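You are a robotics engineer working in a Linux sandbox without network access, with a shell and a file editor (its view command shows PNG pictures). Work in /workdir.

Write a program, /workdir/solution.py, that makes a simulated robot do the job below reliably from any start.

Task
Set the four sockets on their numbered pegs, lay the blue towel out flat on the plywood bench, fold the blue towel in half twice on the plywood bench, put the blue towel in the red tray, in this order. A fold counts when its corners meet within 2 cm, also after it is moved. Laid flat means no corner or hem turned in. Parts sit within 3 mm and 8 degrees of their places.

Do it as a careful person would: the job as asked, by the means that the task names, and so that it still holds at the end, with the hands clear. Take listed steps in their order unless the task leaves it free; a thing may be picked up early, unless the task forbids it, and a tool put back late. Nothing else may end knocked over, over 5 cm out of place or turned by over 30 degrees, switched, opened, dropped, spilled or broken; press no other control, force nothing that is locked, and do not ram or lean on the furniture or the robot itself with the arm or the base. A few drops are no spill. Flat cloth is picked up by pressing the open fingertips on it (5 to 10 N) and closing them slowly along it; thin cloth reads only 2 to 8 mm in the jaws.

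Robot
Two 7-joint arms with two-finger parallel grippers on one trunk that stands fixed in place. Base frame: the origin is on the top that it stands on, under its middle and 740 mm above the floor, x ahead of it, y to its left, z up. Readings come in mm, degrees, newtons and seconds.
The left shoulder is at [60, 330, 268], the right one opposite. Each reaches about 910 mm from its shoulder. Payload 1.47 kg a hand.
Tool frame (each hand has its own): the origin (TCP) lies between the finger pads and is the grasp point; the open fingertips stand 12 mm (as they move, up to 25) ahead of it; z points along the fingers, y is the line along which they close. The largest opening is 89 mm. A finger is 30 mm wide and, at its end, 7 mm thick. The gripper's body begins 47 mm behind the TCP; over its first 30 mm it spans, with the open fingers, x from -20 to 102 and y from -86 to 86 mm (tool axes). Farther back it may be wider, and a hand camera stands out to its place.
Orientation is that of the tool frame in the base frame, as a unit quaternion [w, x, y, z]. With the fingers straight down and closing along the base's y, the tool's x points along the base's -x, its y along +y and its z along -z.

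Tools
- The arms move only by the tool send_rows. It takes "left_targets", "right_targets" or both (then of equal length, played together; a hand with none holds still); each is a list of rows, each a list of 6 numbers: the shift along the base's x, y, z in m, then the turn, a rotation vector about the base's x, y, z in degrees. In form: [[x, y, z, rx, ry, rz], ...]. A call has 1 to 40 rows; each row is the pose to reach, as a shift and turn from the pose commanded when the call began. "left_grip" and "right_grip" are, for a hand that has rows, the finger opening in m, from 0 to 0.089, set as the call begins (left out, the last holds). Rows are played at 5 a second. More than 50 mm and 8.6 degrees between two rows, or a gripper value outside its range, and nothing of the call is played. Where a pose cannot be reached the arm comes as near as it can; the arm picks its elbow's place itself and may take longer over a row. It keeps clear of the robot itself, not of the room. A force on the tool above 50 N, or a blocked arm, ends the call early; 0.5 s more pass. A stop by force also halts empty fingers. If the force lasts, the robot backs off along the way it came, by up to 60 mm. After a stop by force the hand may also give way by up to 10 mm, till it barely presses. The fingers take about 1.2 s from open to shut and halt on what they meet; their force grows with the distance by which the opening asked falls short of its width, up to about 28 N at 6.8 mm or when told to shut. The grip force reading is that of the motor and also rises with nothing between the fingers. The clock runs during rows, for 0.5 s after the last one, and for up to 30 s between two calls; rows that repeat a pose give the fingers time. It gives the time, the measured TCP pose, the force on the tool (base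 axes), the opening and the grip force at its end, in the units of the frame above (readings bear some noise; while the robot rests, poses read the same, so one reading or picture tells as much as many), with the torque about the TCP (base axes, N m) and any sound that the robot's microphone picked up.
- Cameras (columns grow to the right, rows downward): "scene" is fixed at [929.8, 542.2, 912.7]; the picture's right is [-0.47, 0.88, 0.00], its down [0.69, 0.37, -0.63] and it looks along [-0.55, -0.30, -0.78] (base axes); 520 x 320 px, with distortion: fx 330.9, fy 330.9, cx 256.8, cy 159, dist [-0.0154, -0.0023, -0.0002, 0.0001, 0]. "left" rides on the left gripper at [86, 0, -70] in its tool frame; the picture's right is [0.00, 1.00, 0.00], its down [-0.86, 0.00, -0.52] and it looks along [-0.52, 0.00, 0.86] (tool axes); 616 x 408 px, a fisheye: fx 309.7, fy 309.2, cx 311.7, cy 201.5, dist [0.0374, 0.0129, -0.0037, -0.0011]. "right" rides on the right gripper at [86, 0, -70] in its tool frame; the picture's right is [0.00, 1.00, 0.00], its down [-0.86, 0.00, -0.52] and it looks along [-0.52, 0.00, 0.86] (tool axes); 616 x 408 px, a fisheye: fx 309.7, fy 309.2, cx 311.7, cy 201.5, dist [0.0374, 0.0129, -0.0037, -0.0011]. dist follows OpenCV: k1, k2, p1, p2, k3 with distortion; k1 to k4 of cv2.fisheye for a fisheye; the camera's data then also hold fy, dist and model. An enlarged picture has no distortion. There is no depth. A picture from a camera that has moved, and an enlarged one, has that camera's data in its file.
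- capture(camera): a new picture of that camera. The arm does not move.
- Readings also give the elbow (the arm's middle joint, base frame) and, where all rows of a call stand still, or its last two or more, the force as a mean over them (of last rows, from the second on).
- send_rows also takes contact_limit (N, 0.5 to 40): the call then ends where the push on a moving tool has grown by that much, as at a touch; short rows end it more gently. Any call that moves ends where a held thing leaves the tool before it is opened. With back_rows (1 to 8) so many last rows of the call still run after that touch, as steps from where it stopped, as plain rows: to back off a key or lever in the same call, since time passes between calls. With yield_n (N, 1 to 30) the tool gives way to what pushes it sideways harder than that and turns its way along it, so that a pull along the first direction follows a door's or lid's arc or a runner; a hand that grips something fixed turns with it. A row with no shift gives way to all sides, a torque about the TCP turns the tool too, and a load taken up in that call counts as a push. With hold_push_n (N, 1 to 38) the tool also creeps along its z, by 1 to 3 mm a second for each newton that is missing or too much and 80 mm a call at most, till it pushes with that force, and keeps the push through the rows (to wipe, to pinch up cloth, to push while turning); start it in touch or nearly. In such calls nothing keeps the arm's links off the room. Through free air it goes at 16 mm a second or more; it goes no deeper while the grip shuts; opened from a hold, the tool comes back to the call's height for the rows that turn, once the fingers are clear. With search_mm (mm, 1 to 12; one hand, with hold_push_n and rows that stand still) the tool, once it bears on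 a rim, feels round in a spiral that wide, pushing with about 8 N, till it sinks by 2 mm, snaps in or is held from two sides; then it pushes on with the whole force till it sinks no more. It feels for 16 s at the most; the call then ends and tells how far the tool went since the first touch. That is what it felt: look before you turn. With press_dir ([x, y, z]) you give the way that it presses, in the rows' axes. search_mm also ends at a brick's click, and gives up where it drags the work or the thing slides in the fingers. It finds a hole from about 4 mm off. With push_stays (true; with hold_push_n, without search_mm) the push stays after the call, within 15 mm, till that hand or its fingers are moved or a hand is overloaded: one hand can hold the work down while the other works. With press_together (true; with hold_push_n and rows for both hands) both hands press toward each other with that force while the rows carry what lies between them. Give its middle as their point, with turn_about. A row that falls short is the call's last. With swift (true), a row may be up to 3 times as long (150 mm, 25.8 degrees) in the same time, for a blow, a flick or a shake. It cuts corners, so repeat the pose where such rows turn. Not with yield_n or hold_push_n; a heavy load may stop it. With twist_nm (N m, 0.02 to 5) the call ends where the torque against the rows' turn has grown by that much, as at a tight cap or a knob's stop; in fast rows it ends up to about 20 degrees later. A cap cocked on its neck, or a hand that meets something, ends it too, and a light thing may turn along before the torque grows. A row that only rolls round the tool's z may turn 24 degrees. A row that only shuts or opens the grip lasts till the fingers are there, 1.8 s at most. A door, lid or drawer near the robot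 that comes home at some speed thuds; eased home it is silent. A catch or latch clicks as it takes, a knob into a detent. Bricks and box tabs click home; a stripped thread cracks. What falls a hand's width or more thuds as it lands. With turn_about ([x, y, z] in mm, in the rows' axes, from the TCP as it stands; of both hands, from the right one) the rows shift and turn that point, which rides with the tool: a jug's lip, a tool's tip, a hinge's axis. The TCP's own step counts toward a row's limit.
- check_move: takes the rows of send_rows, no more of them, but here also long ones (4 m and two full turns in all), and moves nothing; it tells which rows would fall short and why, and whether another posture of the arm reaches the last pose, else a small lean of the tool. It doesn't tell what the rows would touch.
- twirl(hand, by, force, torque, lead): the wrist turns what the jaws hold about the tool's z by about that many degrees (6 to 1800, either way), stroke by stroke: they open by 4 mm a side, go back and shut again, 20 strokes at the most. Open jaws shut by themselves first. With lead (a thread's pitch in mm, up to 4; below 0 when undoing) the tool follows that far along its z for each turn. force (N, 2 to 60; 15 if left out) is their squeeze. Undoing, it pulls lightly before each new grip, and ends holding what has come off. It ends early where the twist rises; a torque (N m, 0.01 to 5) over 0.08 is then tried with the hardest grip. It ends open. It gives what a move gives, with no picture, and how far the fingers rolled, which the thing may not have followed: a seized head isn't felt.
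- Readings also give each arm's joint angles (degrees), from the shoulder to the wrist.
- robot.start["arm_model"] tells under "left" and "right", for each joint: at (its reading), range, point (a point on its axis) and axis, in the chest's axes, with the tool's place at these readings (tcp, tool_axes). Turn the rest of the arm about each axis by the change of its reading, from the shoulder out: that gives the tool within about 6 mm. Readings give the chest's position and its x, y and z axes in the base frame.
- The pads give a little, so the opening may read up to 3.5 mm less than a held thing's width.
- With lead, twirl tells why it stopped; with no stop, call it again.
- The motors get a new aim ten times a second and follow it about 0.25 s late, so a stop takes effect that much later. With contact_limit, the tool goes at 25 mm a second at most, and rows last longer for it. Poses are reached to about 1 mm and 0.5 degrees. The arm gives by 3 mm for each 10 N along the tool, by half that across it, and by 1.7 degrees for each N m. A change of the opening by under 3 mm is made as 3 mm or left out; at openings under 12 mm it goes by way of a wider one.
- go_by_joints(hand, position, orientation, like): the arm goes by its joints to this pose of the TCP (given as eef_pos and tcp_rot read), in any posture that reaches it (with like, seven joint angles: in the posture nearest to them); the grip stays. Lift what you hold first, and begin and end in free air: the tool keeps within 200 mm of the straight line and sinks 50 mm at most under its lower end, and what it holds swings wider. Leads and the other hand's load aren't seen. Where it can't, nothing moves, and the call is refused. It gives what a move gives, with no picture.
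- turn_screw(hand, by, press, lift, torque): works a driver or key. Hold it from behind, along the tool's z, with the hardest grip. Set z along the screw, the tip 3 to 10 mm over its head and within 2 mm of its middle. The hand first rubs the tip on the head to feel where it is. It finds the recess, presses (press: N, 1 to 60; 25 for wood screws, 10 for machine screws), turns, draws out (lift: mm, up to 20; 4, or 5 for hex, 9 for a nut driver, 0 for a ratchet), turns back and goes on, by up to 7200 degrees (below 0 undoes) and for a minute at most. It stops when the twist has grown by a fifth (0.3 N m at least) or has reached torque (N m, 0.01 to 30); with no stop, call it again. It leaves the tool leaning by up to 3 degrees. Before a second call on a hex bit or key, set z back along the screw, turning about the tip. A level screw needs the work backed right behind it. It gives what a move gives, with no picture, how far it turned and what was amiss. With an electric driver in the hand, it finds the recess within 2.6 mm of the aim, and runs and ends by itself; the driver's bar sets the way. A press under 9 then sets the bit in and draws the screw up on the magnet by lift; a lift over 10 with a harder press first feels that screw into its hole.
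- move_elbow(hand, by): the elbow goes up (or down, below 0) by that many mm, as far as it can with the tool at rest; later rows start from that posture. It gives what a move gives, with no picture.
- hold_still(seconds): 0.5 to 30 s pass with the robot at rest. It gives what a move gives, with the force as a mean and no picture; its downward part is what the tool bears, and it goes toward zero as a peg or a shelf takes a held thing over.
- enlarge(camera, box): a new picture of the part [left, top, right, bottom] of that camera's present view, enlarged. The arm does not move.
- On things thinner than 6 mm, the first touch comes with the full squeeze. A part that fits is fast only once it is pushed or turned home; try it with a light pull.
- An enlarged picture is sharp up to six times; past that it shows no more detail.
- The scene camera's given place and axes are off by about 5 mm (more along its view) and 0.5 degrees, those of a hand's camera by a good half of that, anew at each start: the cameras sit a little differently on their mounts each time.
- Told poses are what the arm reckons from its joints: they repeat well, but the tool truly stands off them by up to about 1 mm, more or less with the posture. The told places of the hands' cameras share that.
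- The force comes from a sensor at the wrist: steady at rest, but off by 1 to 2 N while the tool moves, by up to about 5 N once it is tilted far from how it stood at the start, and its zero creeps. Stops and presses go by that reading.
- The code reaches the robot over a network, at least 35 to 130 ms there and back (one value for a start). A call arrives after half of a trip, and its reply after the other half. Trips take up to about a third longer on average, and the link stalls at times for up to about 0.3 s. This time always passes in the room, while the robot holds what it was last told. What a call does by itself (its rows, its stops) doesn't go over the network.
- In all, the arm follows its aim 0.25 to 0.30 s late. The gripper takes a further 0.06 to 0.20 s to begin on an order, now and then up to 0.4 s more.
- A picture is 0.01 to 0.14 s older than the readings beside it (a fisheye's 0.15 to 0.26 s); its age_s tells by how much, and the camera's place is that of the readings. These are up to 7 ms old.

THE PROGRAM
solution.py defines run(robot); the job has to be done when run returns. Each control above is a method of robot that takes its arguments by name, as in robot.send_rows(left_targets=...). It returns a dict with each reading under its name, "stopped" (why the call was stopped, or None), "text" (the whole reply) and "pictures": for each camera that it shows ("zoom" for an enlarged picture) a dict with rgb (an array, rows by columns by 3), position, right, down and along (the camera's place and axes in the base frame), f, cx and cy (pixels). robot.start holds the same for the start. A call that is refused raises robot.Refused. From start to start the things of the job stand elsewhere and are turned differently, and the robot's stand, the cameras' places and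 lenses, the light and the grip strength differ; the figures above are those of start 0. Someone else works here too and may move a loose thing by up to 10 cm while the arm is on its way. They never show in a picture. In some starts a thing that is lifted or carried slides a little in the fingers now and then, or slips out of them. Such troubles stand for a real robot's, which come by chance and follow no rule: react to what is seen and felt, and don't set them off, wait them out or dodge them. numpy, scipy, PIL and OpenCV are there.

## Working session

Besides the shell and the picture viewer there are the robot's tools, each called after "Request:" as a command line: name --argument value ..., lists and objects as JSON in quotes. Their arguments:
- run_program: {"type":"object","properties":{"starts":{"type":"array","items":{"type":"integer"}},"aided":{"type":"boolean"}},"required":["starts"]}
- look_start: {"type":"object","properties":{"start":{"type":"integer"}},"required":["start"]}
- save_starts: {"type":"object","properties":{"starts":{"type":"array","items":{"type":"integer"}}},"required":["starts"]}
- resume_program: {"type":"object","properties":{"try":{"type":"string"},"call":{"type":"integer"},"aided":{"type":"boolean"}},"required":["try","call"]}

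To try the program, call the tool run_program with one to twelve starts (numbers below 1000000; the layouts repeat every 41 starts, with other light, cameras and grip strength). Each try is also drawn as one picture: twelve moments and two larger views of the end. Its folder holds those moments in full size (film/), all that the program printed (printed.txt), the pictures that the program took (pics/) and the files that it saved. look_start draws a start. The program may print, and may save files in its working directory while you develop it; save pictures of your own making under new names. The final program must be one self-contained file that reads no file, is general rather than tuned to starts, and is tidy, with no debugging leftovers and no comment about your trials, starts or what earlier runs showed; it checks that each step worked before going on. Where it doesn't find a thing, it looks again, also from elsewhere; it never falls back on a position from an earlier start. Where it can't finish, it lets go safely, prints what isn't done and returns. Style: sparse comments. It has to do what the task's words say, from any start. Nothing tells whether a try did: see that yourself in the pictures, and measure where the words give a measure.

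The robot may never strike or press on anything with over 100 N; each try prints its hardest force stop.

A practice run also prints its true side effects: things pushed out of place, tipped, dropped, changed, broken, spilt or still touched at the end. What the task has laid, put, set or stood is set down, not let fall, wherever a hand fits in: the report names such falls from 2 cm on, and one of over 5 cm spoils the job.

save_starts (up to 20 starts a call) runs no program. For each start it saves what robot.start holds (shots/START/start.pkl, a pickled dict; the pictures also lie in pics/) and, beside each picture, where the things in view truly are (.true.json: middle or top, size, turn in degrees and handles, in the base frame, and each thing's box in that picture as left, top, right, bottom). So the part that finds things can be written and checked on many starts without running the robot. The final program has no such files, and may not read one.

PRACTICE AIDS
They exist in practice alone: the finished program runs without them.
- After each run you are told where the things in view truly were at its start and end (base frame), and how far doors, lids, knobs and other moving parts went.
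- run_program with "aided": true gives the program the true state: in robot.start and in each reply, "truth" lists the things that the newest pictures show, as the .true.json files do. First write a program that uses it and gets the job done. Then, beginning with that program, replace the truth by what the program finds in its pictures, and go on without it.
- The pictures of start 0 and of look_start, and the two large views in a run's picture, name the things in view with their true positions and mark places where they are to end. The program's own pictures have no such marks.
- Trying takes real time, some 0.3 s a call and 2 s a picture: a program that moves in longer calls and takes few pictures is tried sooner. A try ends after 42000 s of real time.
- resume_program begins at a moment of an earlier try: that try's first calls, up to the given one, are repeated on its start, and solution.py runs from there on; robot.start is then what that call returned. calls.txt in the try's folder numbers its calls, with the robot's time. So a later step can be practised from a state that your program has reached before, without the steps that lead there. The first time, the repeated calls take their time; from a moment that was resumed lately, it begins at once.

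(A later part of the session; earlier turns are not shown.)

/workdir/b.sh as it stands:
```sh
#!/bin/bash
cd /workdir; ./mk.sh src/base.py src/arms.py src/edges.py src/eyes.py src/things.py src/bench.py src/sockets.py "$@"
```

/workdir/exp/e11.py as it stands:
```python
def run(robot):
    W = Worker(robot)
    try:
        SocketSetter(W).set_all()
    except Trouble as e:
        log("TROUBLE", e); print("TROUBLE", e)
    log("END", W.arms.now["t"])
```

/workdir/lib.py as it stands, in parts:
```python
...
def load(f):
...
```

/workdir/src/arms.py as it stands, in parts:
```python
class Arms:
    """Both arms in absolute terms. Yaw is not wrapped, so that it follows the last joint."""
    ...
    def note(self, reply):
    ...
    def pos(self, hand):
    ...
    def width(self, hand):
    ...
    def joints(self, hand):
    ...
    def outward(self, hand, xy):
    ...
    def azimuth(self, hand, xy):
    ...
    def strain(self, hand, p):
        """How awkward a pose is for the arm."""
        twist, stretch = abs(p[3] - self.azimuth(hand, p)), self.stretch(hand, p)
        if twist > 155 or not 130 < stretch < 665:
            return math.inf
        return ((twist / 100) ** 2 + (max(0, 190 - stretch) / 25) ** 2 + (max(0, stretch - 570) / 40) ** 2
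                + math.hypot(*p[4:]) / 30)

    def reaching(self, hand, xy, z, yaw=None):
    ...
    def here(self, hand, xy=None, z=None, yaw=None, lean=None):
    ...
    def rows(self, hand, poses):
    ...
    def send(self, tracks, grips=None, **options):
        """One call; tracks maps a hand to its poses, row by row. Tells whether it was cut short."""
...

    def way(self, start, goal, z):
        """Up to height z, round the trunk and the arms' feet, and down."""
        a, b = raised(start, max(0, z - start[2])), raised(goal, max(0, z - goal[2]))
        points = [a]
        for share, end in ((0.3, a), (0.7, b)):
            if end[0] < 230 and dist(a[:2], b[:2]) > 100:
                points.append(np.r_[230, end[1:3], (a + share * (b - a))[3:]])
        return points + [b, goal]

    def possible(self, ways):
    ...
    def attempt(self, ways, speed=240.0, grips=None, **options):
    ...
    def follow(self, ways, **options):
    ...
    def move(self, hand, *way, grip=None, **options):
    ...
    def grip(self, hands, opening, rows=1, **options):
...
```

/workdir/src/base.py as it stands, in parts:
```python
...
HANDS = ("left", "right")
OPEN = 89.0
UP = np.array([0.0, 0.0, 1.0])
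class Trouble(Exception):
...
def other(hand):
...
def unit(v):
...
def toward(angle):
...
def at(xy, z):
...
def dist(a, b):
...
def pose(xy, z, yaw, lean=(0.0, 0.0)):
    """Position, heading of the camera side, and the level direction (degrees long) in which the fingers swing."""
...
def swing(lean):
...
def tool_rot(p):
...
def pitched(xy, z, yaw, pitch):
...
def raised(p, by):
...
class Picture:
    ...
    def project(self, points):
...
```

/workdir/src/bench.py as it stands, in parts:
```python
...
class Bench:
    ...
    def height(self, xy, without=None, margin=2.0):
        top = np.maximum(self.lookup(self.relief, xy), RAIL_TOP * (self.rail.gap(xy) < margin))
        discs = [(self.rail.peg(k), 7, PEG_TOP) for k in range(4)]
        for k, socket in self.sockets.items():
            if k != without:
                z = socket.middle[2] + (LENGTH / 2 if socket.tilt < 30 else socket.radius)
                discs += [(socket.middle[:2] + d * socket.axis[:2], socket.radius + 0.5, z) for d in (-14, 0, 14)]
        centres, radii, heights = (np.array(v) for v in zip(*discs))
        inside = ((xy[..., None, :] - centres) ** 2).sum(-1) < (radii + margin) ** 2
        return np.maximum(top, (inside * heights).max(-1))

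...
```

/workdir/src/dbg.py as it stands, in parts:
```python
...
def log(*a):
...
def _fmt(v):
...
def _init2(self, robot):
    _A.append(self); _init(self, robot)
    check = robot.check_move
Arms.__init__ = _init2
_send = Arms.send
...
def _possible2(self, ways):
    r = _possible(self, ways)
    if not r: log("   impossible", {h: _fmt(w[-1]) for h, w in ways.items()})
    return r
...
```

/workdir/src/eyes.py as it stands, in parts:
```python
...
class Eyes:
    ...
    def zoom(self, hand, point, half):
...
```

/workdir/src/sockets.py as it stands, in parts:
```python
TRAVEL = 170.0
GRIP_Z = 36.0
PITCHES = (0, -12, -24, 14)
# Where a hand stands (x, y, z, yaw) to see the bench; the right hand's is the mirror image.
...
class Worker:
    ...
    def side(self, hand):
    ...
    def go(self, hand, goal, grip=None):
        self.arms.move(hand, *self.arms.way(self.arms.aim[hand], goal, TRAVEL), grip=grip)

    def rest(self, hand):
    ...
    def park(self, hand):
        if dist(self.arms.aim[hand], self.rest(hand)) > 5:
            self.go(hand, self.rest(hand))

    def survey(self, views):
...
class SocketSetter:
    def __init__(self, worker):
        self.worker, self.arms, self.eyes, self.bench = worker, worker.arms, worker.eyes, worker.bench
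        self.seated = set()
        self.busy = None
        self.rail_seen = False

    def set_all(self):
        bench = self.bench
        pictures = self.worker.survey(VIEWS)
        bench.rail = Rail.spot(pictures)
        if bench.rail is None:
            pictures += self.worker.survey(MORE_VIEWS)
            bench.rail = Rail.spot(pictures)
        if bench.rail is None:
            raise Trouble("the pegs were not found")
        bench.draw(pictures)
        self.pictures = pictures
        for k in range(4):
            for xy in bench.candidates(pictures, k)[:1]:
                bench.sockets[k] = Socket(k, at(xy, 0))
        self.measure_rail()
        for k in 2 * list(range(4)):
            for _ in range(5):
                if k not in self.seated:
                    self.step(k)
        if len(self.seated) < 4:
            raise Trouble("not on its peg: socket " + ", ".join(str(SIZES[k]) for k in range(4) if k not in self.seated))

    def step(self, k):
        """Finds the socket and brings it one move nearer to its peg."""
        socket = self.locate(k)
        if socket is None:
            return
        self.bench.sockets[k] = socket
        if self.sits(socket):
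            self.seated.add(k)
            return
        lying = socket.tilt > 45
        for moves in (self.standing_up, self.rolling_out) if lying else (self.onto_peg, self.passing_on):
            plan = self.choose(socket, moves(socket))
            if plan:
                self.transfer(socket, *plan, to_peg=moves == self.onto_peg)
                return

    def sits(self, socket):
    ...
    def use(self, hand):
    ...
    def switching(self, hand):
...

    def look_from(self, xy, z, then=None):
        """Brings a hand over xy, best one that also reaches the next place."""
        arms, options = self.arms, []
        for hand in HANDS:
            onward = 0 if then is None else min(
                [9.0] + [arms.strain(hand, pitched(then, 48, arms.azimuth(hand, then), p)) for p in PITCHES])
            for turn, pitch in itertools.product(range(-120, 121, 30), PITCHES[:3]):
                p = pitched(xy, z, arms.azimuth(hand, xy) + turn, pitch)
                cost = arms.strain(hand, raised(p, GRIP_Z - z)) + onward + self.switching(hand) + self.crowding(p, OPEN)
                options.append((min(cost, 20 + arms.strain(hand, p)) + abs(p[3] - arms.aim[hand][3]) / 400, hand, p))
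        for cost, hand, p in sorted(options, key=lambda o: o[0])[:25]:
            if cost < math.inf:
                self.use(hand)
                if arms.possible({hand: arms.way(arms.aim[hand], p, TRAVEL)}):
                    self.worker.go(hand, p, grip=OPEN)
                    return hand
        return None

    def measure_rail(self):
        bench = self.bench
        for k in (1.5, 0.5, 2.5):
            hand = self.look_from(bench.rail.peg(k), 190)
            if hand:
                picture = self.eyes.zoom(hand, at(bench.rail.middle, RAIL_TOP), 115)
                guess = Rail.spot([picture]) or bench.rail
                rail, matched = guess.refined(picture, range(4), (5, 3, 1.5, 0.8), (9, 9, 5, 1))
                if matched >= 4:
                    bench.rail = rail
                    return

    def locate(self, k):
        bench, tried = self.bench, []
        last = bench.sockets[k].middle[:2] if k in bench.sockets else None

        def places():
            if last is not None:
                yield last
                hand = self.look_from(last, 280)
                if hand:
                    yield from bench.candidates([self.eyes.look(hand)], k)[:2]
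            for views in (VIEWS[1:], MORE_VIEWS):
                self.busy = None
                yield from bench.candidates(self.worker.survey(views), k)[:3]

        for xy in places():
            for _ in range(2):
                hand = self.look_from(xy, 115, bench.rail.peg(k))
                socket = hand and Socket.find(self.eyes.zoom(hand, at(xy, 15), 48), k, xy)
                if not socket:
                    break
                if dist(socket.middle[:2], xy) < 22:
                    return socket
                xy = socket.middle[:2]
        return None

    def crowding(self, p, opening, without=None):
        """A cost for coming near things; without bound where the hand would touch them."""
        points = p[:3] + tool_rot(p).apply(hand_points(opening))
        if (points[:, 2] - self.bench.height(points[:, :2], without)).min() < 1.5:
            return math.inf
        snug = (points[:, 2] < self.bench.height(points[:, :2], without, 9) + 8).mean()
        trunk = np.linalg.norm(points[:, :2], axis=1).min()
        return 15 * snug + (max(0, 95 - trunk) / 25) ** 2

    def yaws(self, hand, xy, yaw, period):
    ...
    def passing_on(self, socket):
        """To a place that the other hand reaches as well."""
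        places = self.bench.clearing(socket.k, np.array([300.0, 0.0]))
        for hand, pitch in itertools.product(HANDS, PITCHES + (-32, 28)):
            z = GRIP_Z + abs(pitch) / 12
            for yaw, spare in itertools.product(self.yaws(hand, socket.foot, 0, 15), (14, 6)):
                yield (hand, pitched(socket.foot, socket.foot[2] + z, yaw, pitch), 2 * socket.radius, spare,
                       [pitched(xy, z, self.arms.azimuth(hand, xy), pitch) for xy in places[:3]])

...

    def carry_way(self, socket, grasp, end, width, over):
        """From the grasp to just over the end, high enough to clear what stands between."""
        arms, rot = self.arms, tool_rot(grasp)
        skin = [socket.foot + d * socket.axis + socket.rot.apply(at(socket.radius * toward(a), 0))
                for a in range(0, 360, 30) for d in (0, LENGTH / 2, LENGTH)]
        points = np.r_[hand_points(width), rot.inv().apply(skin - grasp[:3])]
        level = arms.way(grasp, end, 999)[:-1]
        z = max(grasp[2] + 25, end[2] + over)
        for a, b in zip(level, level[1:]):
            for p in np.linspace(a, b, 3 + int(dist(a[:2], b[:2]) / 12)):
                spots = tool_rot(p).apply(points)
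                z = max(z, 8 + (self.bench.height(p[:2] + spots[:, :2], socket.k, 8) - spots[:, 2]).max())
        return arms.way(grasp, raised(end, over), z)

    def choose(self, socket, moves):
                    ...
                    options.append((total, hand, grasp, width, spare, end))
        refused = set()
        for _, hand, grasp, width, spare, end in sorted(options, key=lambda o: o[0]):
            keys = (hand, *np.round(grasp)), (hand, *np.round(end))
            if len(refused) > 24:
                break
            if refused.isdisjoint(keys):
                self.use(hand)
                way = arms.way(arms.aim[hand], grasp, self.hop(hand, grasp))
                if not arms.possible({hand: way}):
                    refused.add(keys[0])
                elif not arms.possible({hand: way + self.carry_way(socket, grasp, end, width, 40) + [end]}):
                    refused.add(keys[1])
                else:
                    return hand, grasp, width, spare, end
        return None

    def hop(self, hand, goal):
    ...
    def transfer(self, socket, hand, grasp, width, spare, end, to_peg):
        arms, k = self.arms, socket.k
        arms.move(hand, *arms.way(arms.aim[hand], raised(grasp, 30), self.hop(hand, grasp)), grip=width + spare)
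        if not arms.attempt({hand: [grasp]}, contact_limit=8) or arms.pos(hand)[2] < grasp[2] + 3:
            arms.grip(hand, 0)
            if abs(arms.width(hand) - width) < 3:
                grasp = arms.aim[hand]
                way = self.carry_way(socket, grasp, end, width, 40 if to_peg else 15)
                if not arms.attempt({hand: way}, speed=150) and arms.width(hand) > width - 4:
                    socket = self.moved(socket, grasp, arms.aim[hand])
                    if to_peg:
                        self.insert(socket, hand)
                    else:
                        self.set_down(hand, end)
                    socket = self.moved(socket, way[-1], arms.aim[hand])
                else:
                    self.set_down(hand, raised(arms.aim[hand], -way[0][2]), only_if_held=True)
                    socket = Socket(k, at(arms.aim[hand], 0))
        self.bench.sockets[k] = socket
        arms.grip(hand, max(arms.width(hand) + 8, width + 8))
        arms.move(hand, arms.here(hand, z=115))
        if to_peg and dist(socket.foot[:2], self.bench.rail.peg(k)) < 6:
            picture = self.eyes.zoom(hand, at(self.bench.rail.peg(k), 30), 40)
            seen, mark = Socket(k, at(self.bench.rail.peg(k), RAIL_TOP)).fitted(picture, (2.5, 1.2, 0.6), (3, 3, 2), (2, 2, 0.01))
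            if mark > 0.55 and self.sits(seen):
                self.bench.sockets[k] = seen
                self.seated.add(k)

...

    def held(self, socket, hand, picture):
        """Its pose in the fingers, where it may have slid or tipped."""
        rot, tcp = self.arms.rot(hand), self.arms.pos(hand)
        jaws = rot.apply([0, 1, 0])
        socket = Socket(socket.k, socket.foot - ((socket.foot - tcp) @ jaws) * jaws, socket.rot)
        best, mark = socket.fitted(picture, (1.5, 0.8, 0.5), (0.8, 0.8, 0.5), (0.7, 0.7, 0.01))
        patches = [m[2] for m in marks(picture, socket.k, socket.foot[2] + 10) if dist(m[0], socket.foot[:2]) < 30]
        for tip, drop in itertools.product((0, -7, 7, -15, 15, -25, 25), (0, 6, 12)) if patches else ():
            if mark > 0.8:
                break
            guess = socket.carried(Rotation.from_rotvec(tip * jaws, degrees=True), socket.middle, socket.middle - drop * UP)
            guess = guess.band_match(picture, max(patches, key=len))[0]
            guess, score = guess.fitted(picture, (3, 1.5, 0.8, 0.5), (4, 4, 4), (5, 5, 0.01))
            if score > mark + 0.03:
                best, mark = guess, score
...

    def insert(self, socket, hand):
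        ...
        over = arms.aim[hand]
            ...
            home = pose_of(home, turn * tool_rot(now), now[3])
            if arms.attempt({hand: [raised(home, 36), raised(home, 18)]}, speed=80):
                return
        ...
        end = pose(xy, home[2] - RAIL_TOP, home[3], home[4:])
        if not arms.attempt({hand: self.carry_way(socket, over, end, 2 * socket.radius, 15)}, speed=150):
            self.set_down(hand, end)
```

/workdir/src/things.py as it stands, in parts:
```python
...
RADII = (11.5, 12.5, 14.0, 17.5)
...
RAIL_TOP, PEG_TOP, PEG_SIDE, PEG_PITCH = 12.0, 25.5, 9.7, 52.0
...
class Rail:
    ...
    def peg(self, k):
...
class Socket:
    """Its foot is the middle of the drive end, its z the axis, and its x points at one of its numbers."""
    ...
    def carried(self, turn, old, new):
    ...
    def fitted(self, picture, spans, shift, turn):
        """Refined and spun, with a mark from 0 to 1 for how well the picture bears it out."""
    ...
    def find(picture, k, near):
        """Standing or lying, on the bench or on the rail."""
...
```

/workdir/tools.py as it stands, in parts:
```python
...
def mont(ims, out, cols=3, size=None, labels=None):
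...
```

```bash
cd /workdir && cut -c1-900 runs/018_start7/log.txt | head -40
```

```text
[ 74.4  15.5  37.7  13.3 -23.3  -5.5]
up30 right hand would fall short: row 1 (row 1: the arm would meet the robot's body; short by 28.0 mm and 0.0 degrees; another posture of the arm reaches the last pose)
up 5 steps right hand would fall short: row 2, 3, 4, 5, 6, 7, 8, 9, 10, 11, 12, 13, 14, 15 (row 2: the arm would meet the robot's body; short by 7.0 mm and 0.0 degrees; another posture of the arm reaches the last pose)
axis every row is in reach
in right hand would fall short: row 2, 3, 4, 5, 6, 7, 8, 9, 10, 11, 12, 13, 14, 15, 16, 17, 18, 19 (row 2: the arm would meet the robot's body; short by 5.0 mm and 0.0 degrees; no clear posture reaches the last pose from here)
t: 43.9
left_eef_pos: [199.9, 619.9, 299.6]
left_tcp_rot: [0.002, 0.866, 0.5, 0.001]
left_wrist_force: [0.5, -0.4, 0.1]
left_moment: [0.06, 0.08, 0.0]
left_grip_width: 88.7
left_grip_force: 0.1
left_joint angles: [-15.4, -40.5, -35.9, 132.5, -22.4, 82.7, 18.7]
left_elbow: [-100.0, 318.0, 519.1]
right_eef_pos: [74.2, 15.4, 40.3]
right_tcp_rot: [0.023, 0.972, 0.113, -0.207]
right_wrist_force: [0.1, -0.2, -0.2]
right_moment: [0.01, -0.02, -0.03]
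right_grip_width: 22.8
right_grip_force: 24.6
right_joint angles: [23.9, 10.4, 52.6, 145.7, 20.4, 40.8, 46.5]
right_elbow: [120.0, -258.0, 550.2]
right hand out of reach, approached as far as the arm can: row 1 (row 1: the arm would meet the robot's body; short by 28.0 mm and 0.0 degrees)
right joints allow a turn about the tool's z of: [0.0, 0.0]
chest position: [0.2, 0.0, 268.0]
chest axes: [[1.0, 0.0, 0.0], [0.0, 1.0, 0.0], [0.0, 0.0, 1.0]]
t: 44.8
left_eef_pos: [199.9, 620.0, 299.6]
left_tcp_rot: [0.002, 0.866, 0.5, 0.001]
left_wrist_force: [0.1, -0.1, 0.0]
left_moment: [0.02, 0.01, -0.01]
left_grip_width: 88.7
left_grip_force: 0.0
left_joint angles: [-15.4, -40.5, -35.9, 132.5, -22.4, 82.7, 18.7]
left_elbow: [-100.0, 318.0, 519.1]
right_eef_pos: [86.3, 18.1, 67.7]
right_tcp_rot: [0.024, 0.972, 0.113, -0.206]
right_wrist_force: [0.3, -0.4, -0.2]
right_moment: [0.04, 0.01, -0.05]
right_grip_width: 22.8
```

```bash
cd /workdir && cat > t_fk.py <<'E'
from lib import *
s=pickle.load(open('shots/0/start.pkl','rb'))
def fk(h,q):
    m=s['arm_model'][h]; pts=np.array(m['point']+[m['tcp']],float); ax=np.array(m['axis'],float)
    for i in range(7):
        R=Rotation.from_rotvec(unit(ax[i])*(q[i]-m['at'][i]),degrees=True)
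        pts[i+1:]=pts[i]+R.apply(pts[i+1:]-pts[i]); 
        if i<6: ax[i+1:]=R.apply(ax[i+1:])
    return pts+[0,0,268]
def segd(a,b):
    a,b=a[:2],b[:2]; t=np.clip(-a@(b-a)/max((b-a)@(b-a),1e-9),0,1); return np.linalg.norm(a+t*(b-a))
if __name__=='__main__':
  for h,q in (('left',[17,4,67,128,-4,50,11]),('right',[-34,-32,99,113,34,65,-1]),('right',[24,10,53,146,21,41,46]),('right',[22,3,54,145,26,48,44]),('left',[31,23,51,132,-30,37,29])):
    p=fk(h,q); print(h,q); print(p[[2,3,4,6,7]].round().tolist(),[round(segd(p[i],p[j])) for i,j in ((0,2),(3,4),(4,6),(6,7))])
E
python3 t_fk.py
```

```text
left [17, 4, 67, 128, -4, 50, 11]
[[80.0, 324.0, 560.0], [85.0, 272.0, 559.0], [108.0, -41.0, 401.0], [112.0, -118.0, 304.0], [110.0, -119.0, 155.0]] [334, 105, 115, 162]
right [-34, -32, 99, 113, 34, 65, -1]
[[-69.0, -243.0, 516.0], [-45.0, -196.0, 512.0], [135.0, 94.0, 431.0], [185.0, 153.0, 335.0], [188.0, 154.0, 185.0]] [253, 65, 164, 240]
right [24, 10, 53, 146, 21, 41, 46]
[[107.0, -309.0, 557.0], [118.0, -258.0, 551.0], [135.0, -27.0, 287.0], [130.0, 28.0, 177.0], [70.0, 14.0, 41.0]] [327, 138, 132, 72]
right [22, 3, 54, 145, 26, 48, 44]
[[74.0, -324.0, 561.0], [87.0, -273.0, 559.0], [138.0, -26.0, 315.0], [137.0, 27.0, 204.0], [77.0, 12.0, 67.0]] [333, 140, 137, 78]
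left [31, 23, 51, 132, -30, 37, 29]
[[158.0, 271.0, 538.0], [163.0, 220.0, 525.0], [135.0, -41.0, 292.0], [116.0, -114.0, 195.0], [116.0, -114.0, 45.0]] [314, 139, 141, 162]
```

```bash
cd /workdir && cat > exp/e12.py <<'E'
import re
def run(robot):
    W = Worker(robot); A = W.arms; h = "right"
    W.park("left")
    A.move(h, pose((260, 0), 200, 0), grip=37)
    for a in (0, -45):
      for turn, pitch in ((0, 0), (0, -24), (90, 0), (-90, 0), (45, 0), (-45, 0)):
        out = []
        for z in (36, 50, 70, 100, 130, 170, 220, 280):
            yaw = a + turn
            poses = [pose((260, 0), 200, yaw)] + [pitched(r * toward(a), z, yaw, pitch) for r in [230] + list(range(190, 40, -4))]
            r = robot.check_move(right_targets=A.rows(h, poses))
            m = re.search(r"fall short: row (\d+).*?row \d+: ([^;]*);", r["text"])
            out.append((190 - 4 * (int(m.group(1)) - 3), m.group(2)[-4:]) if m else None)
        log(a, turn, pitch, out)
E
./b.sh src/dbg.py exp/e12.py
```

```text
(no output)
```

Request:
run_program --starts '[7]'

```text
start 7: the program ran to its end; ended at 19 s after 99 calls; force stops 0; side effects: none; picture: runs/019_start7/film.png
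truly, at the start (base frame, mm): thirteen millimetre socket middle [75.0, 16.0, 19.0], turned 43.0 degrees; seventeen millimetre socket middle [285.0, -185.0, 19.0], turned -86.0 degrees; nineteen millimetre socket middle [129.0, 147.0, 19.0], turned 145.0 degrees; twenty-four millimetre socket middle [236.0, -88.0, 19.0], turned -150.0 degrees; blue towel middle [381.0, 144.0, 16.0], its own corners [[342.0, 88.0, 1.0], [489.0, 168.0, 1.0], [450.0, 202.0, 24.0], [233.0, 94.0, 1.0]], 26% lying open; plywood bench top [318.0, 247.0, 0.0], turned 45.0 degrees; red tray top [602.0, 400.0, 4.0], turned 60.0 degrees; red tray middle [602.0, 400.0, 15.0], turned 60.0 degrees
truly, at the end (base frame, mm): thirteen millimetre socket middle [75.0, 16.0, 19.0], turned 43.0 degrees; seventeen millimetre socket middle [285.0, -185.0, 19.0], turned -86.0 degrees; nineteen millimetre socket middle [129.0, 147.0, 19.0], turned 145.0 degrees; twenty-four millimetre socket middle [236.0, -88.0, 19.0], turned -150.0 degrees; blue towel middle [381.0, 144.0, 16.0], its own corners [[342.0, 88.0, 1.0], [489.0, 168.0, 1.0], [450.0, 202.0, 24.0], [233.0, 94.0, 1.0]], 26% lying open; plywood bench top [318.0, 247.0, 0.0], turned 45.0 degrees; red tray top [602.0, 400.0, 4.0], turned 60.0 degrees
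```

```bash
cd /workdir && cut -c1-300 runs/019_start7/log.txt | tail -12
```

```text
0 0 0 [(66, 'body'), (62, 'body'), (62, 'body'), (50, 'body'), (42, 'body'), None, None, None]
0 0 -24 [(66, 'body'), (70, 'body'), (58, 'body'), (46, 'body'), None, None, None, None]
0 90 0 [(98, 'body'), (94, 'body'), (78, 'body'), (70, 'body'), (62, 'body'), (54, 'body'), (42, 'body'), None]
0 -90 0 [(98, 'body'), (94, 'body'), (78, 'body'), (70, 'body'), (62, 'body'), (54, 'body'), (42, 'body'), None]
0 45 0 [(78, 'body'), (78, 'body'), (78, 'body'), (58, 'body'), (42, 'body'), None, None, None]
0 -45 0 [(78, 'body'), (78, 'body'), (78, 'body'), (58, 'body'), (42, 'body'), None, None, None]
-45 0 0 [(66, 'body'), (62, 'body'), (62, 'body'), (54, 'body'), (50, 'body'), None, None, None]
-45 0 -24 [(66, 'body'), (70, 'body'), (58, 'body'), (46, 'body'), None, None, None, None]
-45 90 0 [(98, 'body'), (94, 'body'), (78, 'body'), (74, 'body'), (66, 'body'), (54, 'body'), None, None]
-45 -90 0 [(194, 'body'), (194, 'body'), (194, 'body'), (194, 'body'), (66, 'body'), (54, 'body'), None, None]
-45 45 0 [(78, 'body'), (78, 'body'), (78, 'body'), (58, 'body'), (42, 'body'), None, None, None]
-45 -45 0 [(78, 'body'), (78, 'body'), (78, 'body'), (58, 'body'), (42, 'body'), None, None, None]
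```

```bash
cd /workdir && python3 - <<'E'
from lib import *
ims=[]
for s in (7,2,6):
    d=pickle.load(open(f'shots/{s}/start.pkl','rb')); P=Picture(d['pictures']['scene'])
    im=cv2.resize(P.rgb[...,::-1],None,fx=1.5,fy=1.5,interpolation=cv2.INTER_CUBIC)
    for z in range(0,800,100):
        u,v=(P.project(np.array([0,0,z]))*1.5).astype(int); cv2.circle(im,(u,v),2,(0,255,0),-1)
    ims.append(im)
ims.append(cv2.resize(load('runs/017_start7/008_right_zoom.pkl').rgb[...,::-1],(780,480)))
mont(ims,'tmp/m.png',2,780,None)
E
```

```text
(no output)
```

View /workdir/tmp/m.png

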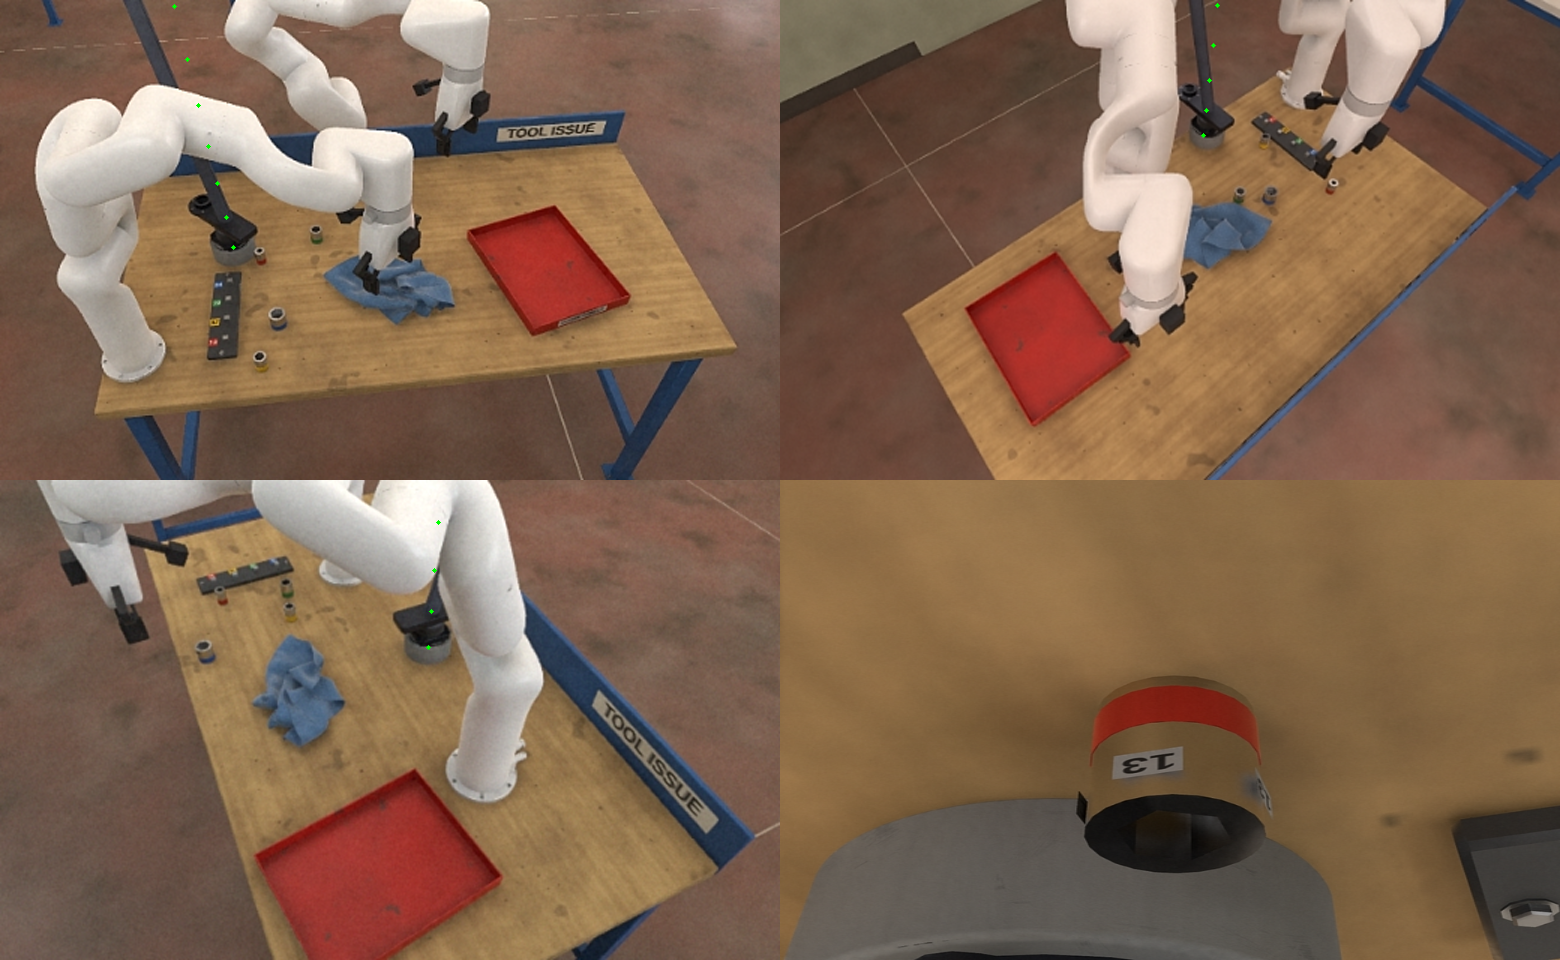

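```bash
cd /workdir && tail -3 runs/017_start1/calls.txt; tail -4 runs/017_start2/calls.txt; cat > exp/e12.py <<'E'
def run(robot):
    A = Arms(robot); h = "right" if A.pos("right")[1] > 0 else "left"
    p = A.aim[h]; log(h, p, A.now["left_elbow"], A.now["right_elbow"], A.pos(other(h)))
    def chk(name, poses):
        r = robot.check_move(**{h + "_targets": A.rows(h, poses)})
        log(name, r["text"][:420].replace("\n", " | "))
    for name, d in (("up", UP), ("down", -UP), ("+x", [1, 0, 0]), ("-x", [-1, 0, 0]), ("+y", [0, 1, 0]), ("-y", [0, -1, 0])):
        chk(name, [p + np.r_[np.array(d) * k, 0, 0, 0] for k in (10, 40, 80)])
    for by in (60, -120):
        r = robot.move_elbow(hand=h, by=by); A.note(r); log("elbow", by, r["stopped"], A.now[h + "_elbow"], A.joints(h), r["text"][-300:].replace("\n", " | "))
        chk("up", [raised(p, k) for k in (10, 40, 80)])
        chk("-x", [p + [-k, 0, 0, 0, 0, 0] for k in (10, 40, 80)])
E
./b.sh src/dbg.py exp/e12.py
```

```text
114 117.8 s check_move
115 117.8 s check_move
116 118.8 s send_rows
13 17.9 s capture
14 22.7 s send_rows
15 22.8 s check_move
16 27.4 s send_rows
```

Request:
resume_program --try "runs/017_start2" --call 16 --aided true

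```text
start 2: the program ran to its end; ended at 31 s after 12 calls; force stops 0; side effects: none; picture: runs/020_start2/film.png
truly, at the start (base frame, mm): thirteen millimetre socket middle [350.0, 121.0, 19.0], turned 144.0 degrees; seventeen millimetre socket middle [129.0, 98.0, 19.0], turned 173.0 degrees; nineteen millimetre socket middle [217.0, -82.0, 19.0], turned 142.0 degrees; twenty-four millimetre socket middle [267.0, -21.0, 19.0], turned 171.0 degrees; blue towel middle [246.0, -216.0, 15.0], its own corners [[253.0, -162.0, 1.0], [166.0, -295.0, 1.0], [230.0, -305.0, 19.0], [325.0, -88.0, 1.0]], 26% lying open; plywood bench top [300.0, -250.0, 0.0], turned -90.0 degrees; red tray top [208.0, -663.0, 4.0], turned -92.0 degrees; red tray middle [208.0, -663.0, 15.0], turned -92.0 degrees
truly, at the end (base frame, mm): thirteen millimetre socket middle [350.0, 121.0, 19.0], turned 144.0 degrees; seventeen millimetre socket middle [129.0, 98.0, 19.0], turned 173.0 degrees; nineteen millimetre socket middle [217.0, -82.0, 19.0], turned 142.0 degrees; twenty-four millimetre socket middle [267.0, -21.0, 19.0], turned 171.0 degrees; blue towel middle [246.0, -216.0, 15.0], its own corners [[253.0, -162.0, 1.0], [166.0, -295.0, 1.0], [230.0, -305.0, 19.0], [325.0, -88.0, 1.0]], 26% lying open; plywood bench top [300.0, -250.0, 0.0], turned -90.0 degrees; red tray top [208.0, -663.0, 4.0], turned -92.0 degrees
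```

Request:
resume_program --try "runs/017_start1" --call 116 --aided true

```text
start 1: the program ran to its end; ended at 122 s after 12 calls; force stops 0; side effects: none; picture: runs/021_start1/film.png
truly, at the start (base frame, mm): thirteen millimetre socket middle [214.0, 53.0, 19.0], turned 105.0 degrees; seventeen millimetre socket middle [307.0, 3.0, 19.0], turned -24.0 degrees; nineteen millimetre socket middle [269.0, -128.0, 19.0], turned 45.0 degrees; twenty-four millimetre socket middle [165.0, 97.0, 19.0], turned -89.0 degrees; blue towel middle [378.0, 228.0, 15.0], its own corners [[322.0, 214.0, 1.0], [474.0, 193.0, 1.0], [456.0, 256.0, 13.0], [237.0, 257.0, 1.0]], 25% lying open; plywood bench top [318.0, 247.0, 0.0], turned 45.0 degrees; red tray top [630.0, 457.0, 4.0], turned 27.0 degrees; red tray middle [630.0, 457.0, 15.0], turned 27.0 degrees
truly, at the end (base frame, mm): thirteen millimetre socket middle [188.0, -191.0, 31.0], turned 135.0 degrees; seventeen millimetre socket middle [151.0, -155.0, 31.0], turned -45.0 degrees; nineteen millimetre socket middle [115.0, -118.0, 31.0], turned 45.0 degrees; twenty-four millimetre socket middle [165.0, 97.0, 19.0], turned -89.0 degrees; blue towel middle [378.0, 228.0, 15.0], its own corners [[322.0, 214.0, 1.0], [474.0, 193.0, 1.0], [456.0, 256.0, 13.0], [237.0, 257.0, 1.0]], 25% lying open; plywood bench top [318.0, 247.0, 0.0], turned 45.0 degrees; red tray top [630.0, 457.0, 4.0], turned 27.0 degrees
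```

```bash
cd /workdir && cut -c1-260 runs/020_start2/log.txt;  cut -c1-260 runs/021_start1/log.txt
```

```text
right [195.5 154.2 189.4  51.8   2.1   0.5] [-72.9, 292.0, 531.9] [-44.0, -196.0, 511.9] [199.7 620.1 299.4]
up right hand would fall short: row 1, 2, 3 (row 1: the arm would meet the other arm; short by 10.0 mm and 0.0 degrees; another posture of the arm reaches the last pose)
down every row is in reach
+x every row is in reach
-x right hand would fall short: row 1, 2, 3 (row 1: the arm would meet the other arm; short by 10.0 mm and 0.0 degrees; no clear posture reaches the last pose from here; it does with the tool turned by [15.0, 2.0, 1.0] degrees about the base axes)
+y right hand would fall short: row 1, 2, 3 (row 1: the arm would meet the other arm; short by 10.0 mm and 0.0 degrees; no clear posture reaches the last pose from here; it does with the tool turned by [18.0, 24.0, 1.0] degrees about the base axes)
-y every row is in reach
elbow 60 None [42.1, -230.1, 548.1] [-55.6 -12.2 127.7 114.2   9.3  57.6  16.1] _width: 88.8 | right_grip_force: 0.0 | right_joint angles: [-55.6, -12.2, 127.7, 114.2, 9.3, 57.6, 16.1] | right_elbow: [42.1, -230.1, 548.1] | right hand out of reach, approached 
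up right hand would fall short: row 1, 2, 3 (row 1: the arm would meet the other arm; short by 10.0 mm and 0.0 degrees; another posture of the arm reaches the last pose)
-x right hand would fall short: row 1, 2, 3 (row 1: the arm would meet the other arm; short by 10.0 mm and 0.0 degrees; no clear posture reaches the last pose from here; it does with the tool turned by [15.0, 2.0, 1.0] degrees about the base axes)
elbow -120 None [-89.1, -170.0, 470.1] [-33.3 -46.5  90.2 110.9  47.6  73.8 -10.2] idth: 88.8 | right_grip_force: 0.1 | right_joint angles: [-33.3, -46.5, 90.2, 110.9, 47.6, 73.8, -10.2] | right_elbow: [-89.1, -170.0, 470.1] | right hand out of reach, approach
up right hand would fall short: row 1, 2, 3 (row 1: the arm would meet the other arm; short by 10.0 mm and 0.0 degrees; another posture of the arm reaches the last pose)
-x right hand would fall short: row 1, 2, 3 (row 1: the arm would meet the robot's body; short by 10.0 mm and 0.0 degrees; no clear posture reaches the last pose from here; it does with the tool turned by [15.0, 2.0, 1.0] degrees about the base axes)
left [ 114.8 -117.9  153.1  -75.3   -0.    -0.6] [85.0, 271.9, 559.0] [-90.9, -309.0, 524.0] [ 199.7 -620.3  300.2]
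up left hand would fall short: row 1, 2, 3 (row 1: the arm would meet the other arm; short by 10.0 mm and 0.0 degrees; another posture of the arm reaches the last pose)
down every row is in reach
+x every row is in reach
-x left hand would fall short: row 1, 2, 3 (row 1: the arm would meet the other arm; short by 10.0 mm and 0.0 degrees; no clear posture reaches the last pose from here; it does with the tool turned by [-15.0, -4.0, 0.0] degrees about the base axes)
+y every row is in reach
-y left hand would fall short: row 1, 2, 3 (row 1: the arm would meet the other arm; short by 10.0 mm and 0.0 degrees; no clear posture reaches the last pose from here; it does with the tool turned by [-26.0, 15.0, 0.0] degrees about the base axes)
elbow 60 None [85.0, 271.9, 559.0] [ 16.6   3.9  67.  128.4  -4.6  49.5  11.2] ce: [0.2, 0.0, -0.3] | right_moment: [0.0, 0.02, 0.01] | right_grip_width: 88.7 | right_grip_force: 0.0 | right_joint angles: [-19.0, -38.9, -33.6, 132.5, -20.5, 81.9, 16.5] | right
up left hand would fall short: row 1, 2, 3 (row 1: the arm would meet the other arm; short by 10.0 mm and 0.0 degrees; another posture of the arm reaches the last pose)
-x left hand would fall short: row 1, 2, 3 (row 1: the arm would meet the other arm; short by 10.0 mm and 0.0 degrees; no clear posture reaches the last pose from here; it does with the tool turned by [-15.0, -4.0, 0.0] degrees about the base axes)
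elbow -120 None [290.7, 269.1, 446.2] [  2.1  53.7  96.1 123.9 -56.4  74.3  48.2] [-0.3, 0.3, -0.1] | right_moment: [-0.04, -0.04, 0.01] | right_grip_width: 88.7 | right_grip_force: 0.1 | right_joint angles: [-19.0, -38.9, -33.6, 132.5, -20.5, 81.9, 16.5] | ri
up left hand would fall short: row 1, 2, 3 (row 1: the arm would meet the other arm; short by 10.0 mm and 0.0 degrees; another posture of the arm reaches the last pose)
-x left hand would fall short: row 1, 2, 3 (row 1: the arm would meet the other arm; short by 10.0 mm and 0.0 degrees; no clear posture reaches the last pose from here; it does with the tool turned by [-15.0, -4.0, 0.0] degrees about the base axes)
```

```bash
cd /workdir && python3 - <<'E'
import re
def sub(f, a, b, n=1):
    s=open(f).read(); assert s.count(a)>=1, (f,a); open(f,'w').write(s.replace(a,b)) if n==0 else open(f,'w').write(s.replace(a,b,n))
A='src/arms.py'
sub(A,'''        if twist > 155 or not 130 < stretch < 665:
            return math.inf
        return ((twist / 100) ** 2 + (max(0, 190 - stretch) / 25) ** 2 + (max(0, stretch - 570) / 40) ** 2
                + math.hypot(*p[4:]) / 30)
''','''        apart = min(self.radius(other(hand), p[:3] + swing(p[4:]).apply(UP * back)) for back in (80, 247))
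        if twist > 155 or not 130 < stretch < 665 or apart < 228:
            return math.inf
        return ((twist / 100) ** 2 + (max(0, 190 - stretch) / 25) ** 2 + (max(0, stretch - 570) / 40) ** 2
                + (max(0, 280 - apart) / 30) ** 2 + math.hypot(*p[4:]) / 30)
''')
sub(A,'''    def way(self, start, goal, z):
        """Up to height z, round the trunk and the arms' feet, and down."""
        a, b = raised(start, max(0, z - start[2])), raised(goal, max(0, z - goal[2]))
        points = [a]
        for share, end in ((0.3, a), (0.7, b)):
            if end[0] < 230 and dist(a[:2], b[:2]) > 100:
                points.append(np.r_[230, end[1:3], (a + share * (b - a))[3:]])
        return points + [b, goal]
''','''    def way(self, hand, goal, z, start=None):
        """Up to height z, round the arm's own foot, and down."""
        start = self.aim[hand] if start is None else start
        a, b = raised(start, max(0, z - start[2])), raised(goal, max(0, z - goal[2]))
        points, first, last = [a], self.azimuth(hand, a), self.azimuth(hand, b)
        nearest = min(self.radius(hand, p) for p in np.linspace(a, b, 11))
        if nearest < 220 and abs(last - first) > 30:
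            for share in np.linspace(0, 1, 2 + int(abs(last - first) / 30))[1:-1]:
                radius = max(230, (1 - share) * self.radius(hand, a) + share * self.radius(hand, b))
                xy = self.shoulder[hand][:2] + radius * toward(first + share * (last - first))
                points.append(np.r_[xy, (a + share * (b - a))[2:]])
        return points + [b, goal]

    def withdraw(self, hand, z):
        """Up to height z; where that is barred, back along the fingers or away from the robot."""
        for _ in range(4):
            p = self.aim[hand]
            if p[2] > z - 3 or not self.attempt({hand: [self.here(hand, z=z)]}):
                return
            p = self.aim[hand]
            for way in (swing(p[4:]).apply(UP), at(unit(p[:2]), 1), at(self.outward(hand, p), 1),
                        at(self.outward(other(hand), p), 0.3)):
                steps = [p + np.r_[d * way, 0, 0, 0] for d in (10, 20, 30)]
                if self.possible({hand: steps}) and not self.attempt({hand: steps[-1:]}):
                    break
''')
B='src/bench.py'
sub(B,'''        discs = [(self.rail.peg(k), 7, PEG_TOP) for k in range(4)]
''','''        discs = [(self.rail.peg(k), 7, PEG_TOP) for k in range(4)] + [(np.zeros(2), 50, 125)]
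''')
S='src/sockets.py'
sub(S,"PITCHES = (0, -12, -24, 14)","PITCHES = (0, -12, -24, -34, 14)")
sub(S,'''        self.arms.move(hand, *self.arms.way(self.arms.aim[hand], goal, TRAVEL), grip=grip)
''','''        self.arms.withdraw(hand, 110)
        self.arms.move(hand, *self.arms.way(hand, goal, TRAVEL), grip=grip)
''')
sub(S,'''        if dist(self.arms.aim[hand], self.rest(hand)) > 5:
            self.go(hand, self.rest(hand))
''','''        arms = self.arms
        if dist(arms.aim[hand], self.rest(hand)) > 5:
            try:
                self.go(hand, self.rest(hand))
            except Trouble:
                self.go(hand, pose((350, 300 * self.side(hand)), 250, 0))
                self.go(hand, self.rest(hand))
''')
sub(S,'''        self.rail_seen = False
''','''        self.spoilt = []
''')
sub(S,'''        for k in 2 * list(range(4)):
            for _ in range(5):
                if k not in self.seated:
                    self.step(k)
''','''        order = sorted(range(4), key=lambda k: -dist(bench.sockets[k].foot[:2], bench.rail.middle) if k in bench.sockets else 0)
        for k in 7 * order:
            if k not in self.seated and self.missing.count(k) < 2:
                try:
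                    self.step(k)
                except Trouble:
                    self.busy = None
''')
sub(S,'''        self.spoilt = []
''','''        self.spoilt, self.missing = [], []
''')
sub(S,'''        if socket is None:
            return
        self.bench.sockets[k] = socket
''','''        if socket is None:
            self.missing.append(k)
            return
        self.bench.sockets[k] = socket
''')
s=open(S).read()
a=s.index('    def look_from('); b=s.index('    def measure_rail')
s=s[:a]+'''    def look_from(self, xy, z, then=None, opening=OPEN):
        """Brings a hand over xy, best one that also reaches the next place."""
        arms, options = self.arms, []
        for hand in HANDS:
            onward = 0 if then is None else min(
                [9.0] + [arms.strain(hand, pitched(then, 48, arms.azimuth(hand, then), p)) for p in PITCHES])
            own = []
            for turn, pitch, back in itertools.product(range(-120, 121, 30), PITCHES[:4], (0, 40)):
                yaw = arms.azimuth(hand, xy) + turn
                p = pitched(xy + back * toward(yaw), z, yaw, pitch)
                cost = min(arms.strain(hand, pitched(xy, GRIP_Z, yaw, pitch)), 20) + arms.strain(hand, p) / 4
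                if cost < math.inf:
                    cost += onward + self.switching(hand) + self.crowding(p, opening) + back / 20
                    own.append((cost + abs(yaw - arms.aim[hand][3]) / 400, hand, p))
            options += sorted(own, key=lambda o: o[0])[:6]
        for cost, hand, p in sorted(options, key=lambda o: o[0]):
            if cost < math.inf:
                self.use(hand)
                way = arms.way(hand, p, self.hop(hand, p))
                if arms.possible({hand: way}) and not arms.attempt({hand: way}, grips={hand: opening}):
                    return hand
        return None

'''+s[b:]
s=s.replace("hand = self.look_from(xy, 115, bench.rail.peg(k))","hand = self.look_from(xy, 115, bench.rail.peg(k), 2 * RADII[k] + 14)")
s=s.replace('''        trunk = np.linalg.norm(points[:, :2], axis=1).min()
        return 15 * snug + (max(0, 95 - trunk) / 25) ** 2
''','''        return 15 * snug + 6 * sum(dist(p, old) < 20 for old in self.spoilt)
''')
s=s.replace("PITCHES + (-32, 28)","PITCHES + (-40, 28)")
s=s.replace("level = arms.way(grasp, end, 999)[:-1]","level = arms.way(hand, end, 999, grasp)[:-1]")
s=s.replace("return arms.way(grasp, raised(end, over), z)","return arms.way(hand, raised(end, over), z, grasp)")
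s=s.replace("def carry_way(self, socket, grasp,","def carry_way(self, socket, hand, grasp,")
s=s.replace("self.carry_way(socket, grasp,","self.carry_way(socket, hand, grasp,").replace("self.carry_way(socket, over,","self.carry_way(socket, hand, over,")
s=s.replace("way = arms.way(arms.aim[hand], grasp, self.hop(hand, grasp))\n","way = arms.way(hand, grasp, self.hop(hand, grasp)) + [raised(grasp, z) for z in (6, 12, 20)]\n")
s=s.replace("arms.move(hand, *arms.way(arms.aim[hand], raised(grasp, 30), self.hop(hand, grasp)), grip=width + spare)",
"self.spoilt.append(grasp)\n        arms.move(hand, *arms.way(hand, raised(grasp, 30), self.hop(hand, grasp)), grip=width + spare)")
s=s.replace("        arms.move(hand, arms.here(hand, z=115))\n","        arms.withdraw(hand, 115)\n")
open(S,'w').write(s)
D='src/dbg.py'
sub(D,'''    if not r: log("   impossible", {h: _fmt(w[-1]) for h, w in ways.items()})''','''    if not r: log("   impossible", {h: _fmt(w[-1]) for h, w in ways.items()}, _why[0])''')
sub(D,'''    check = robot.check_move
''','''    self.robot = _Spy(robot)
_why = [""]
class _Spy:
    def __init__(self, robot): self._r = robot
    def __getattr__(self, k): return getattr(self._r, k)
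    def check_move(self, **k):
        r = self._r.check_move(**k); t = r["text"]; _why[0] = t[t.find("(") + 1:][:70].replace("\\n", " "); return r
''')
E
grep -n "transfer" -A32 src/sockets.py | sed -n '/def transfer/,$p' | head -40
```

```text
279:    def transfer(self, socket, hand, grasp, width, spare, end, to_peg):
280-        arms, k = self.arms, socket.k
281-        self.spoilt.append(grasp)
282-        arms.move(hand, *arms.way(hand, raised(grasp, 30), self.hop(hand, grasp)), grip=width + spare)
283-        if not arms.attempt({hand: [grasp]}, contact_limit=8) or arms.pos(hand)[2] < grasp[2] + 3:
284-            arms.grip(hand, 0)
285-            if abs(arms.width(hand) - width) < 3:
286-                grasp = arms.aim[hand]
287-                way = self.carry_way(socket, hand, grasp, end, width, 40 if to_peg else 15)
288-                if not arms.attempt({hand: way}, speed=150) and arms.width(hand) > width - 4:
289-                    socket = self.moved(socket, grasp, arms.aim[hand])
290-                    if to_peg:
291-                        self.insert(socket, hand)
292-                    else:
293-                        self.set_down(hand, end)
294-                    socket = self.moved(socket, way[-1], arms.aim[hand])
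295-                else:
296-                    self.set_down(hand, raised(arms.aim[hand], -way[0][2]), only_if_held=True)
297-                    socket = Socket(k, at(arms.aim[hand], 0))
298-        self.bench.sockets[k] = socket
299-        arms.grip(hand, max(arms.width(hand) + 8, width + 8))
300-        arms.withdraw(hand, 115)
301-        if to_peg and dist(socket.foot[:2], self.bench.rail.peg(k)) < 6:
302-            picture = self.eyes.zoom(hand, at(self.bench.rail.peg(k), 30), 40)
303-            seen, mark = Socket(k, at(self.bench.rail.peg(k), RAIL_TOP)).fitted(picture, (2.5, 1.2, 0.6), (3, 3, 2), (2, 2, 0.01))
304-            if mark > 0.55 and self.sits(seen):
305-                self.bench.sockets[k] = seen
306-                self.seated.add(k)
307-
308-    def moved(self, socket, old, new):
309-        return socket.carried(tool_rot(new) * tool_rot(old).inv(), old[:3], new[:3])
310-
311-    def set_down(self, hand, end, only_if_held=False):
```

```bash
cd /workdir && python3 - <<'E'
S='src/sockets.py'
s=open(S).read()
a=s.index('    def transfer('); b=s.index('    def held(')
s=s[:a]+'''    def transfer(self, socket, hand, grasp, width, spare, end, to_peg):
        arms, k = self.arms, socket.k
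        peg = self.bench.rail.peg(k)
        self.spoilt.append(grasp)
        arms.move(hand, *arms.way(hand, raised(grasp, 30), self.hop(hand, grasp)), grip=width + spare)
        if not arms.attempt({hand: [grasp]}, contact_limit=8) or arms.pos(hand)[2] < grasp[2] + 3:
            arms.grip(hand, 0)
        if abs(arms.width(hand) - width) < 3:
            grasp = arms.aim[hand]
            try:
                arms.follow({hand: self.carry_way(socket, hand, grasp, end, width, 40 if to_peg else 15)}, speed=150)
                if to_peg:
                    self.insert(self.moved(socket, grasp, arms.aim[hand]), hand)
                else:
                    self.set_down(hand, end)
            except Trouble:
                if arms.width(hand) > width - 4:
                    self.put_back(self.moved(socket, grasp, arms.aim[hand]), hand, grasp, width)
            socket = self.moved(socket, grasp, arms.aim[hand])
            self.bench.sockets[k] = socket if arms.width(hand) > width - 4 else Socket(k, at(socket.middle, 0))
        arms.grip(hand, max(arms.width(hand), width) + 8)
        arms.withdraw(hand, 115)
        if to_peg and dist(socket.foot[:2], peg) < 8:
            picture = self.eyes.zoom(hand, at(peg, 30), 40)
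            seen, mark = Socket(k, at(peg, RAIL_TOP)).fitted(picture, (2.5, 1.2, 0.6), (3, 3, 2), (2, 2, 0.01))
            if mark > 0.55 and self.sits(seen):
                self.bench.sockets[k] = seen
                self.seated.add(k)

    def moved(self, socket, old, new):
        return socket.carried(tool_rot(new) * tool_rot(old).inv(), old[:3], new[:3])

    def set_down(self, hand, end):
        self.arms.attempt({hand: [raised(end, -4)]}, contact_limit=3)

    def put_back(self, socket, hand, place, width):
        arms = self.arms
        if dist(arms.aim[hand][:2], place[:2]) > 5:
            arms.attempt({hand: self.carry_way(socket, hand, arms.aim[hand], place, width, 15)}, speed=150)
        self.set_down(hand, arms.here(hand, z=place[2]))

'''+s[b:]
a=s.index('            if arms.attempt({hand: [raised(home, 36)')
s=s[:a]+'''            arms.move(hand, raised(home, 36), raised(home, 18), speed=80)
            arms.attempt({hand: [raised(home, -4)]}, contact_limit=12)
            if arms.pos(hand)[2] > home[2] + 2 and arms.width(hand) > 15:
                arms.send({hand: [arms.aim[hand]] * 3}, hold_push_n=14, search_mm=4, press_dir=[0, 0, -1])
            if arms.pos(hand)[2] < home[2] + 2.5 or arms.width(hand) < 15:
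                return
            arms.move(hand, arms.here(hand, z=over[2]), over, speed=80)
            socket = self.moved(socket, now, over)
        raise Trouble("the socket does not go on")
'''
open(S,'w').write(s)
E
./b.sh src/dbg.py exp/e11.py; python3 -c "import solution"
```

```text
(no output)
```

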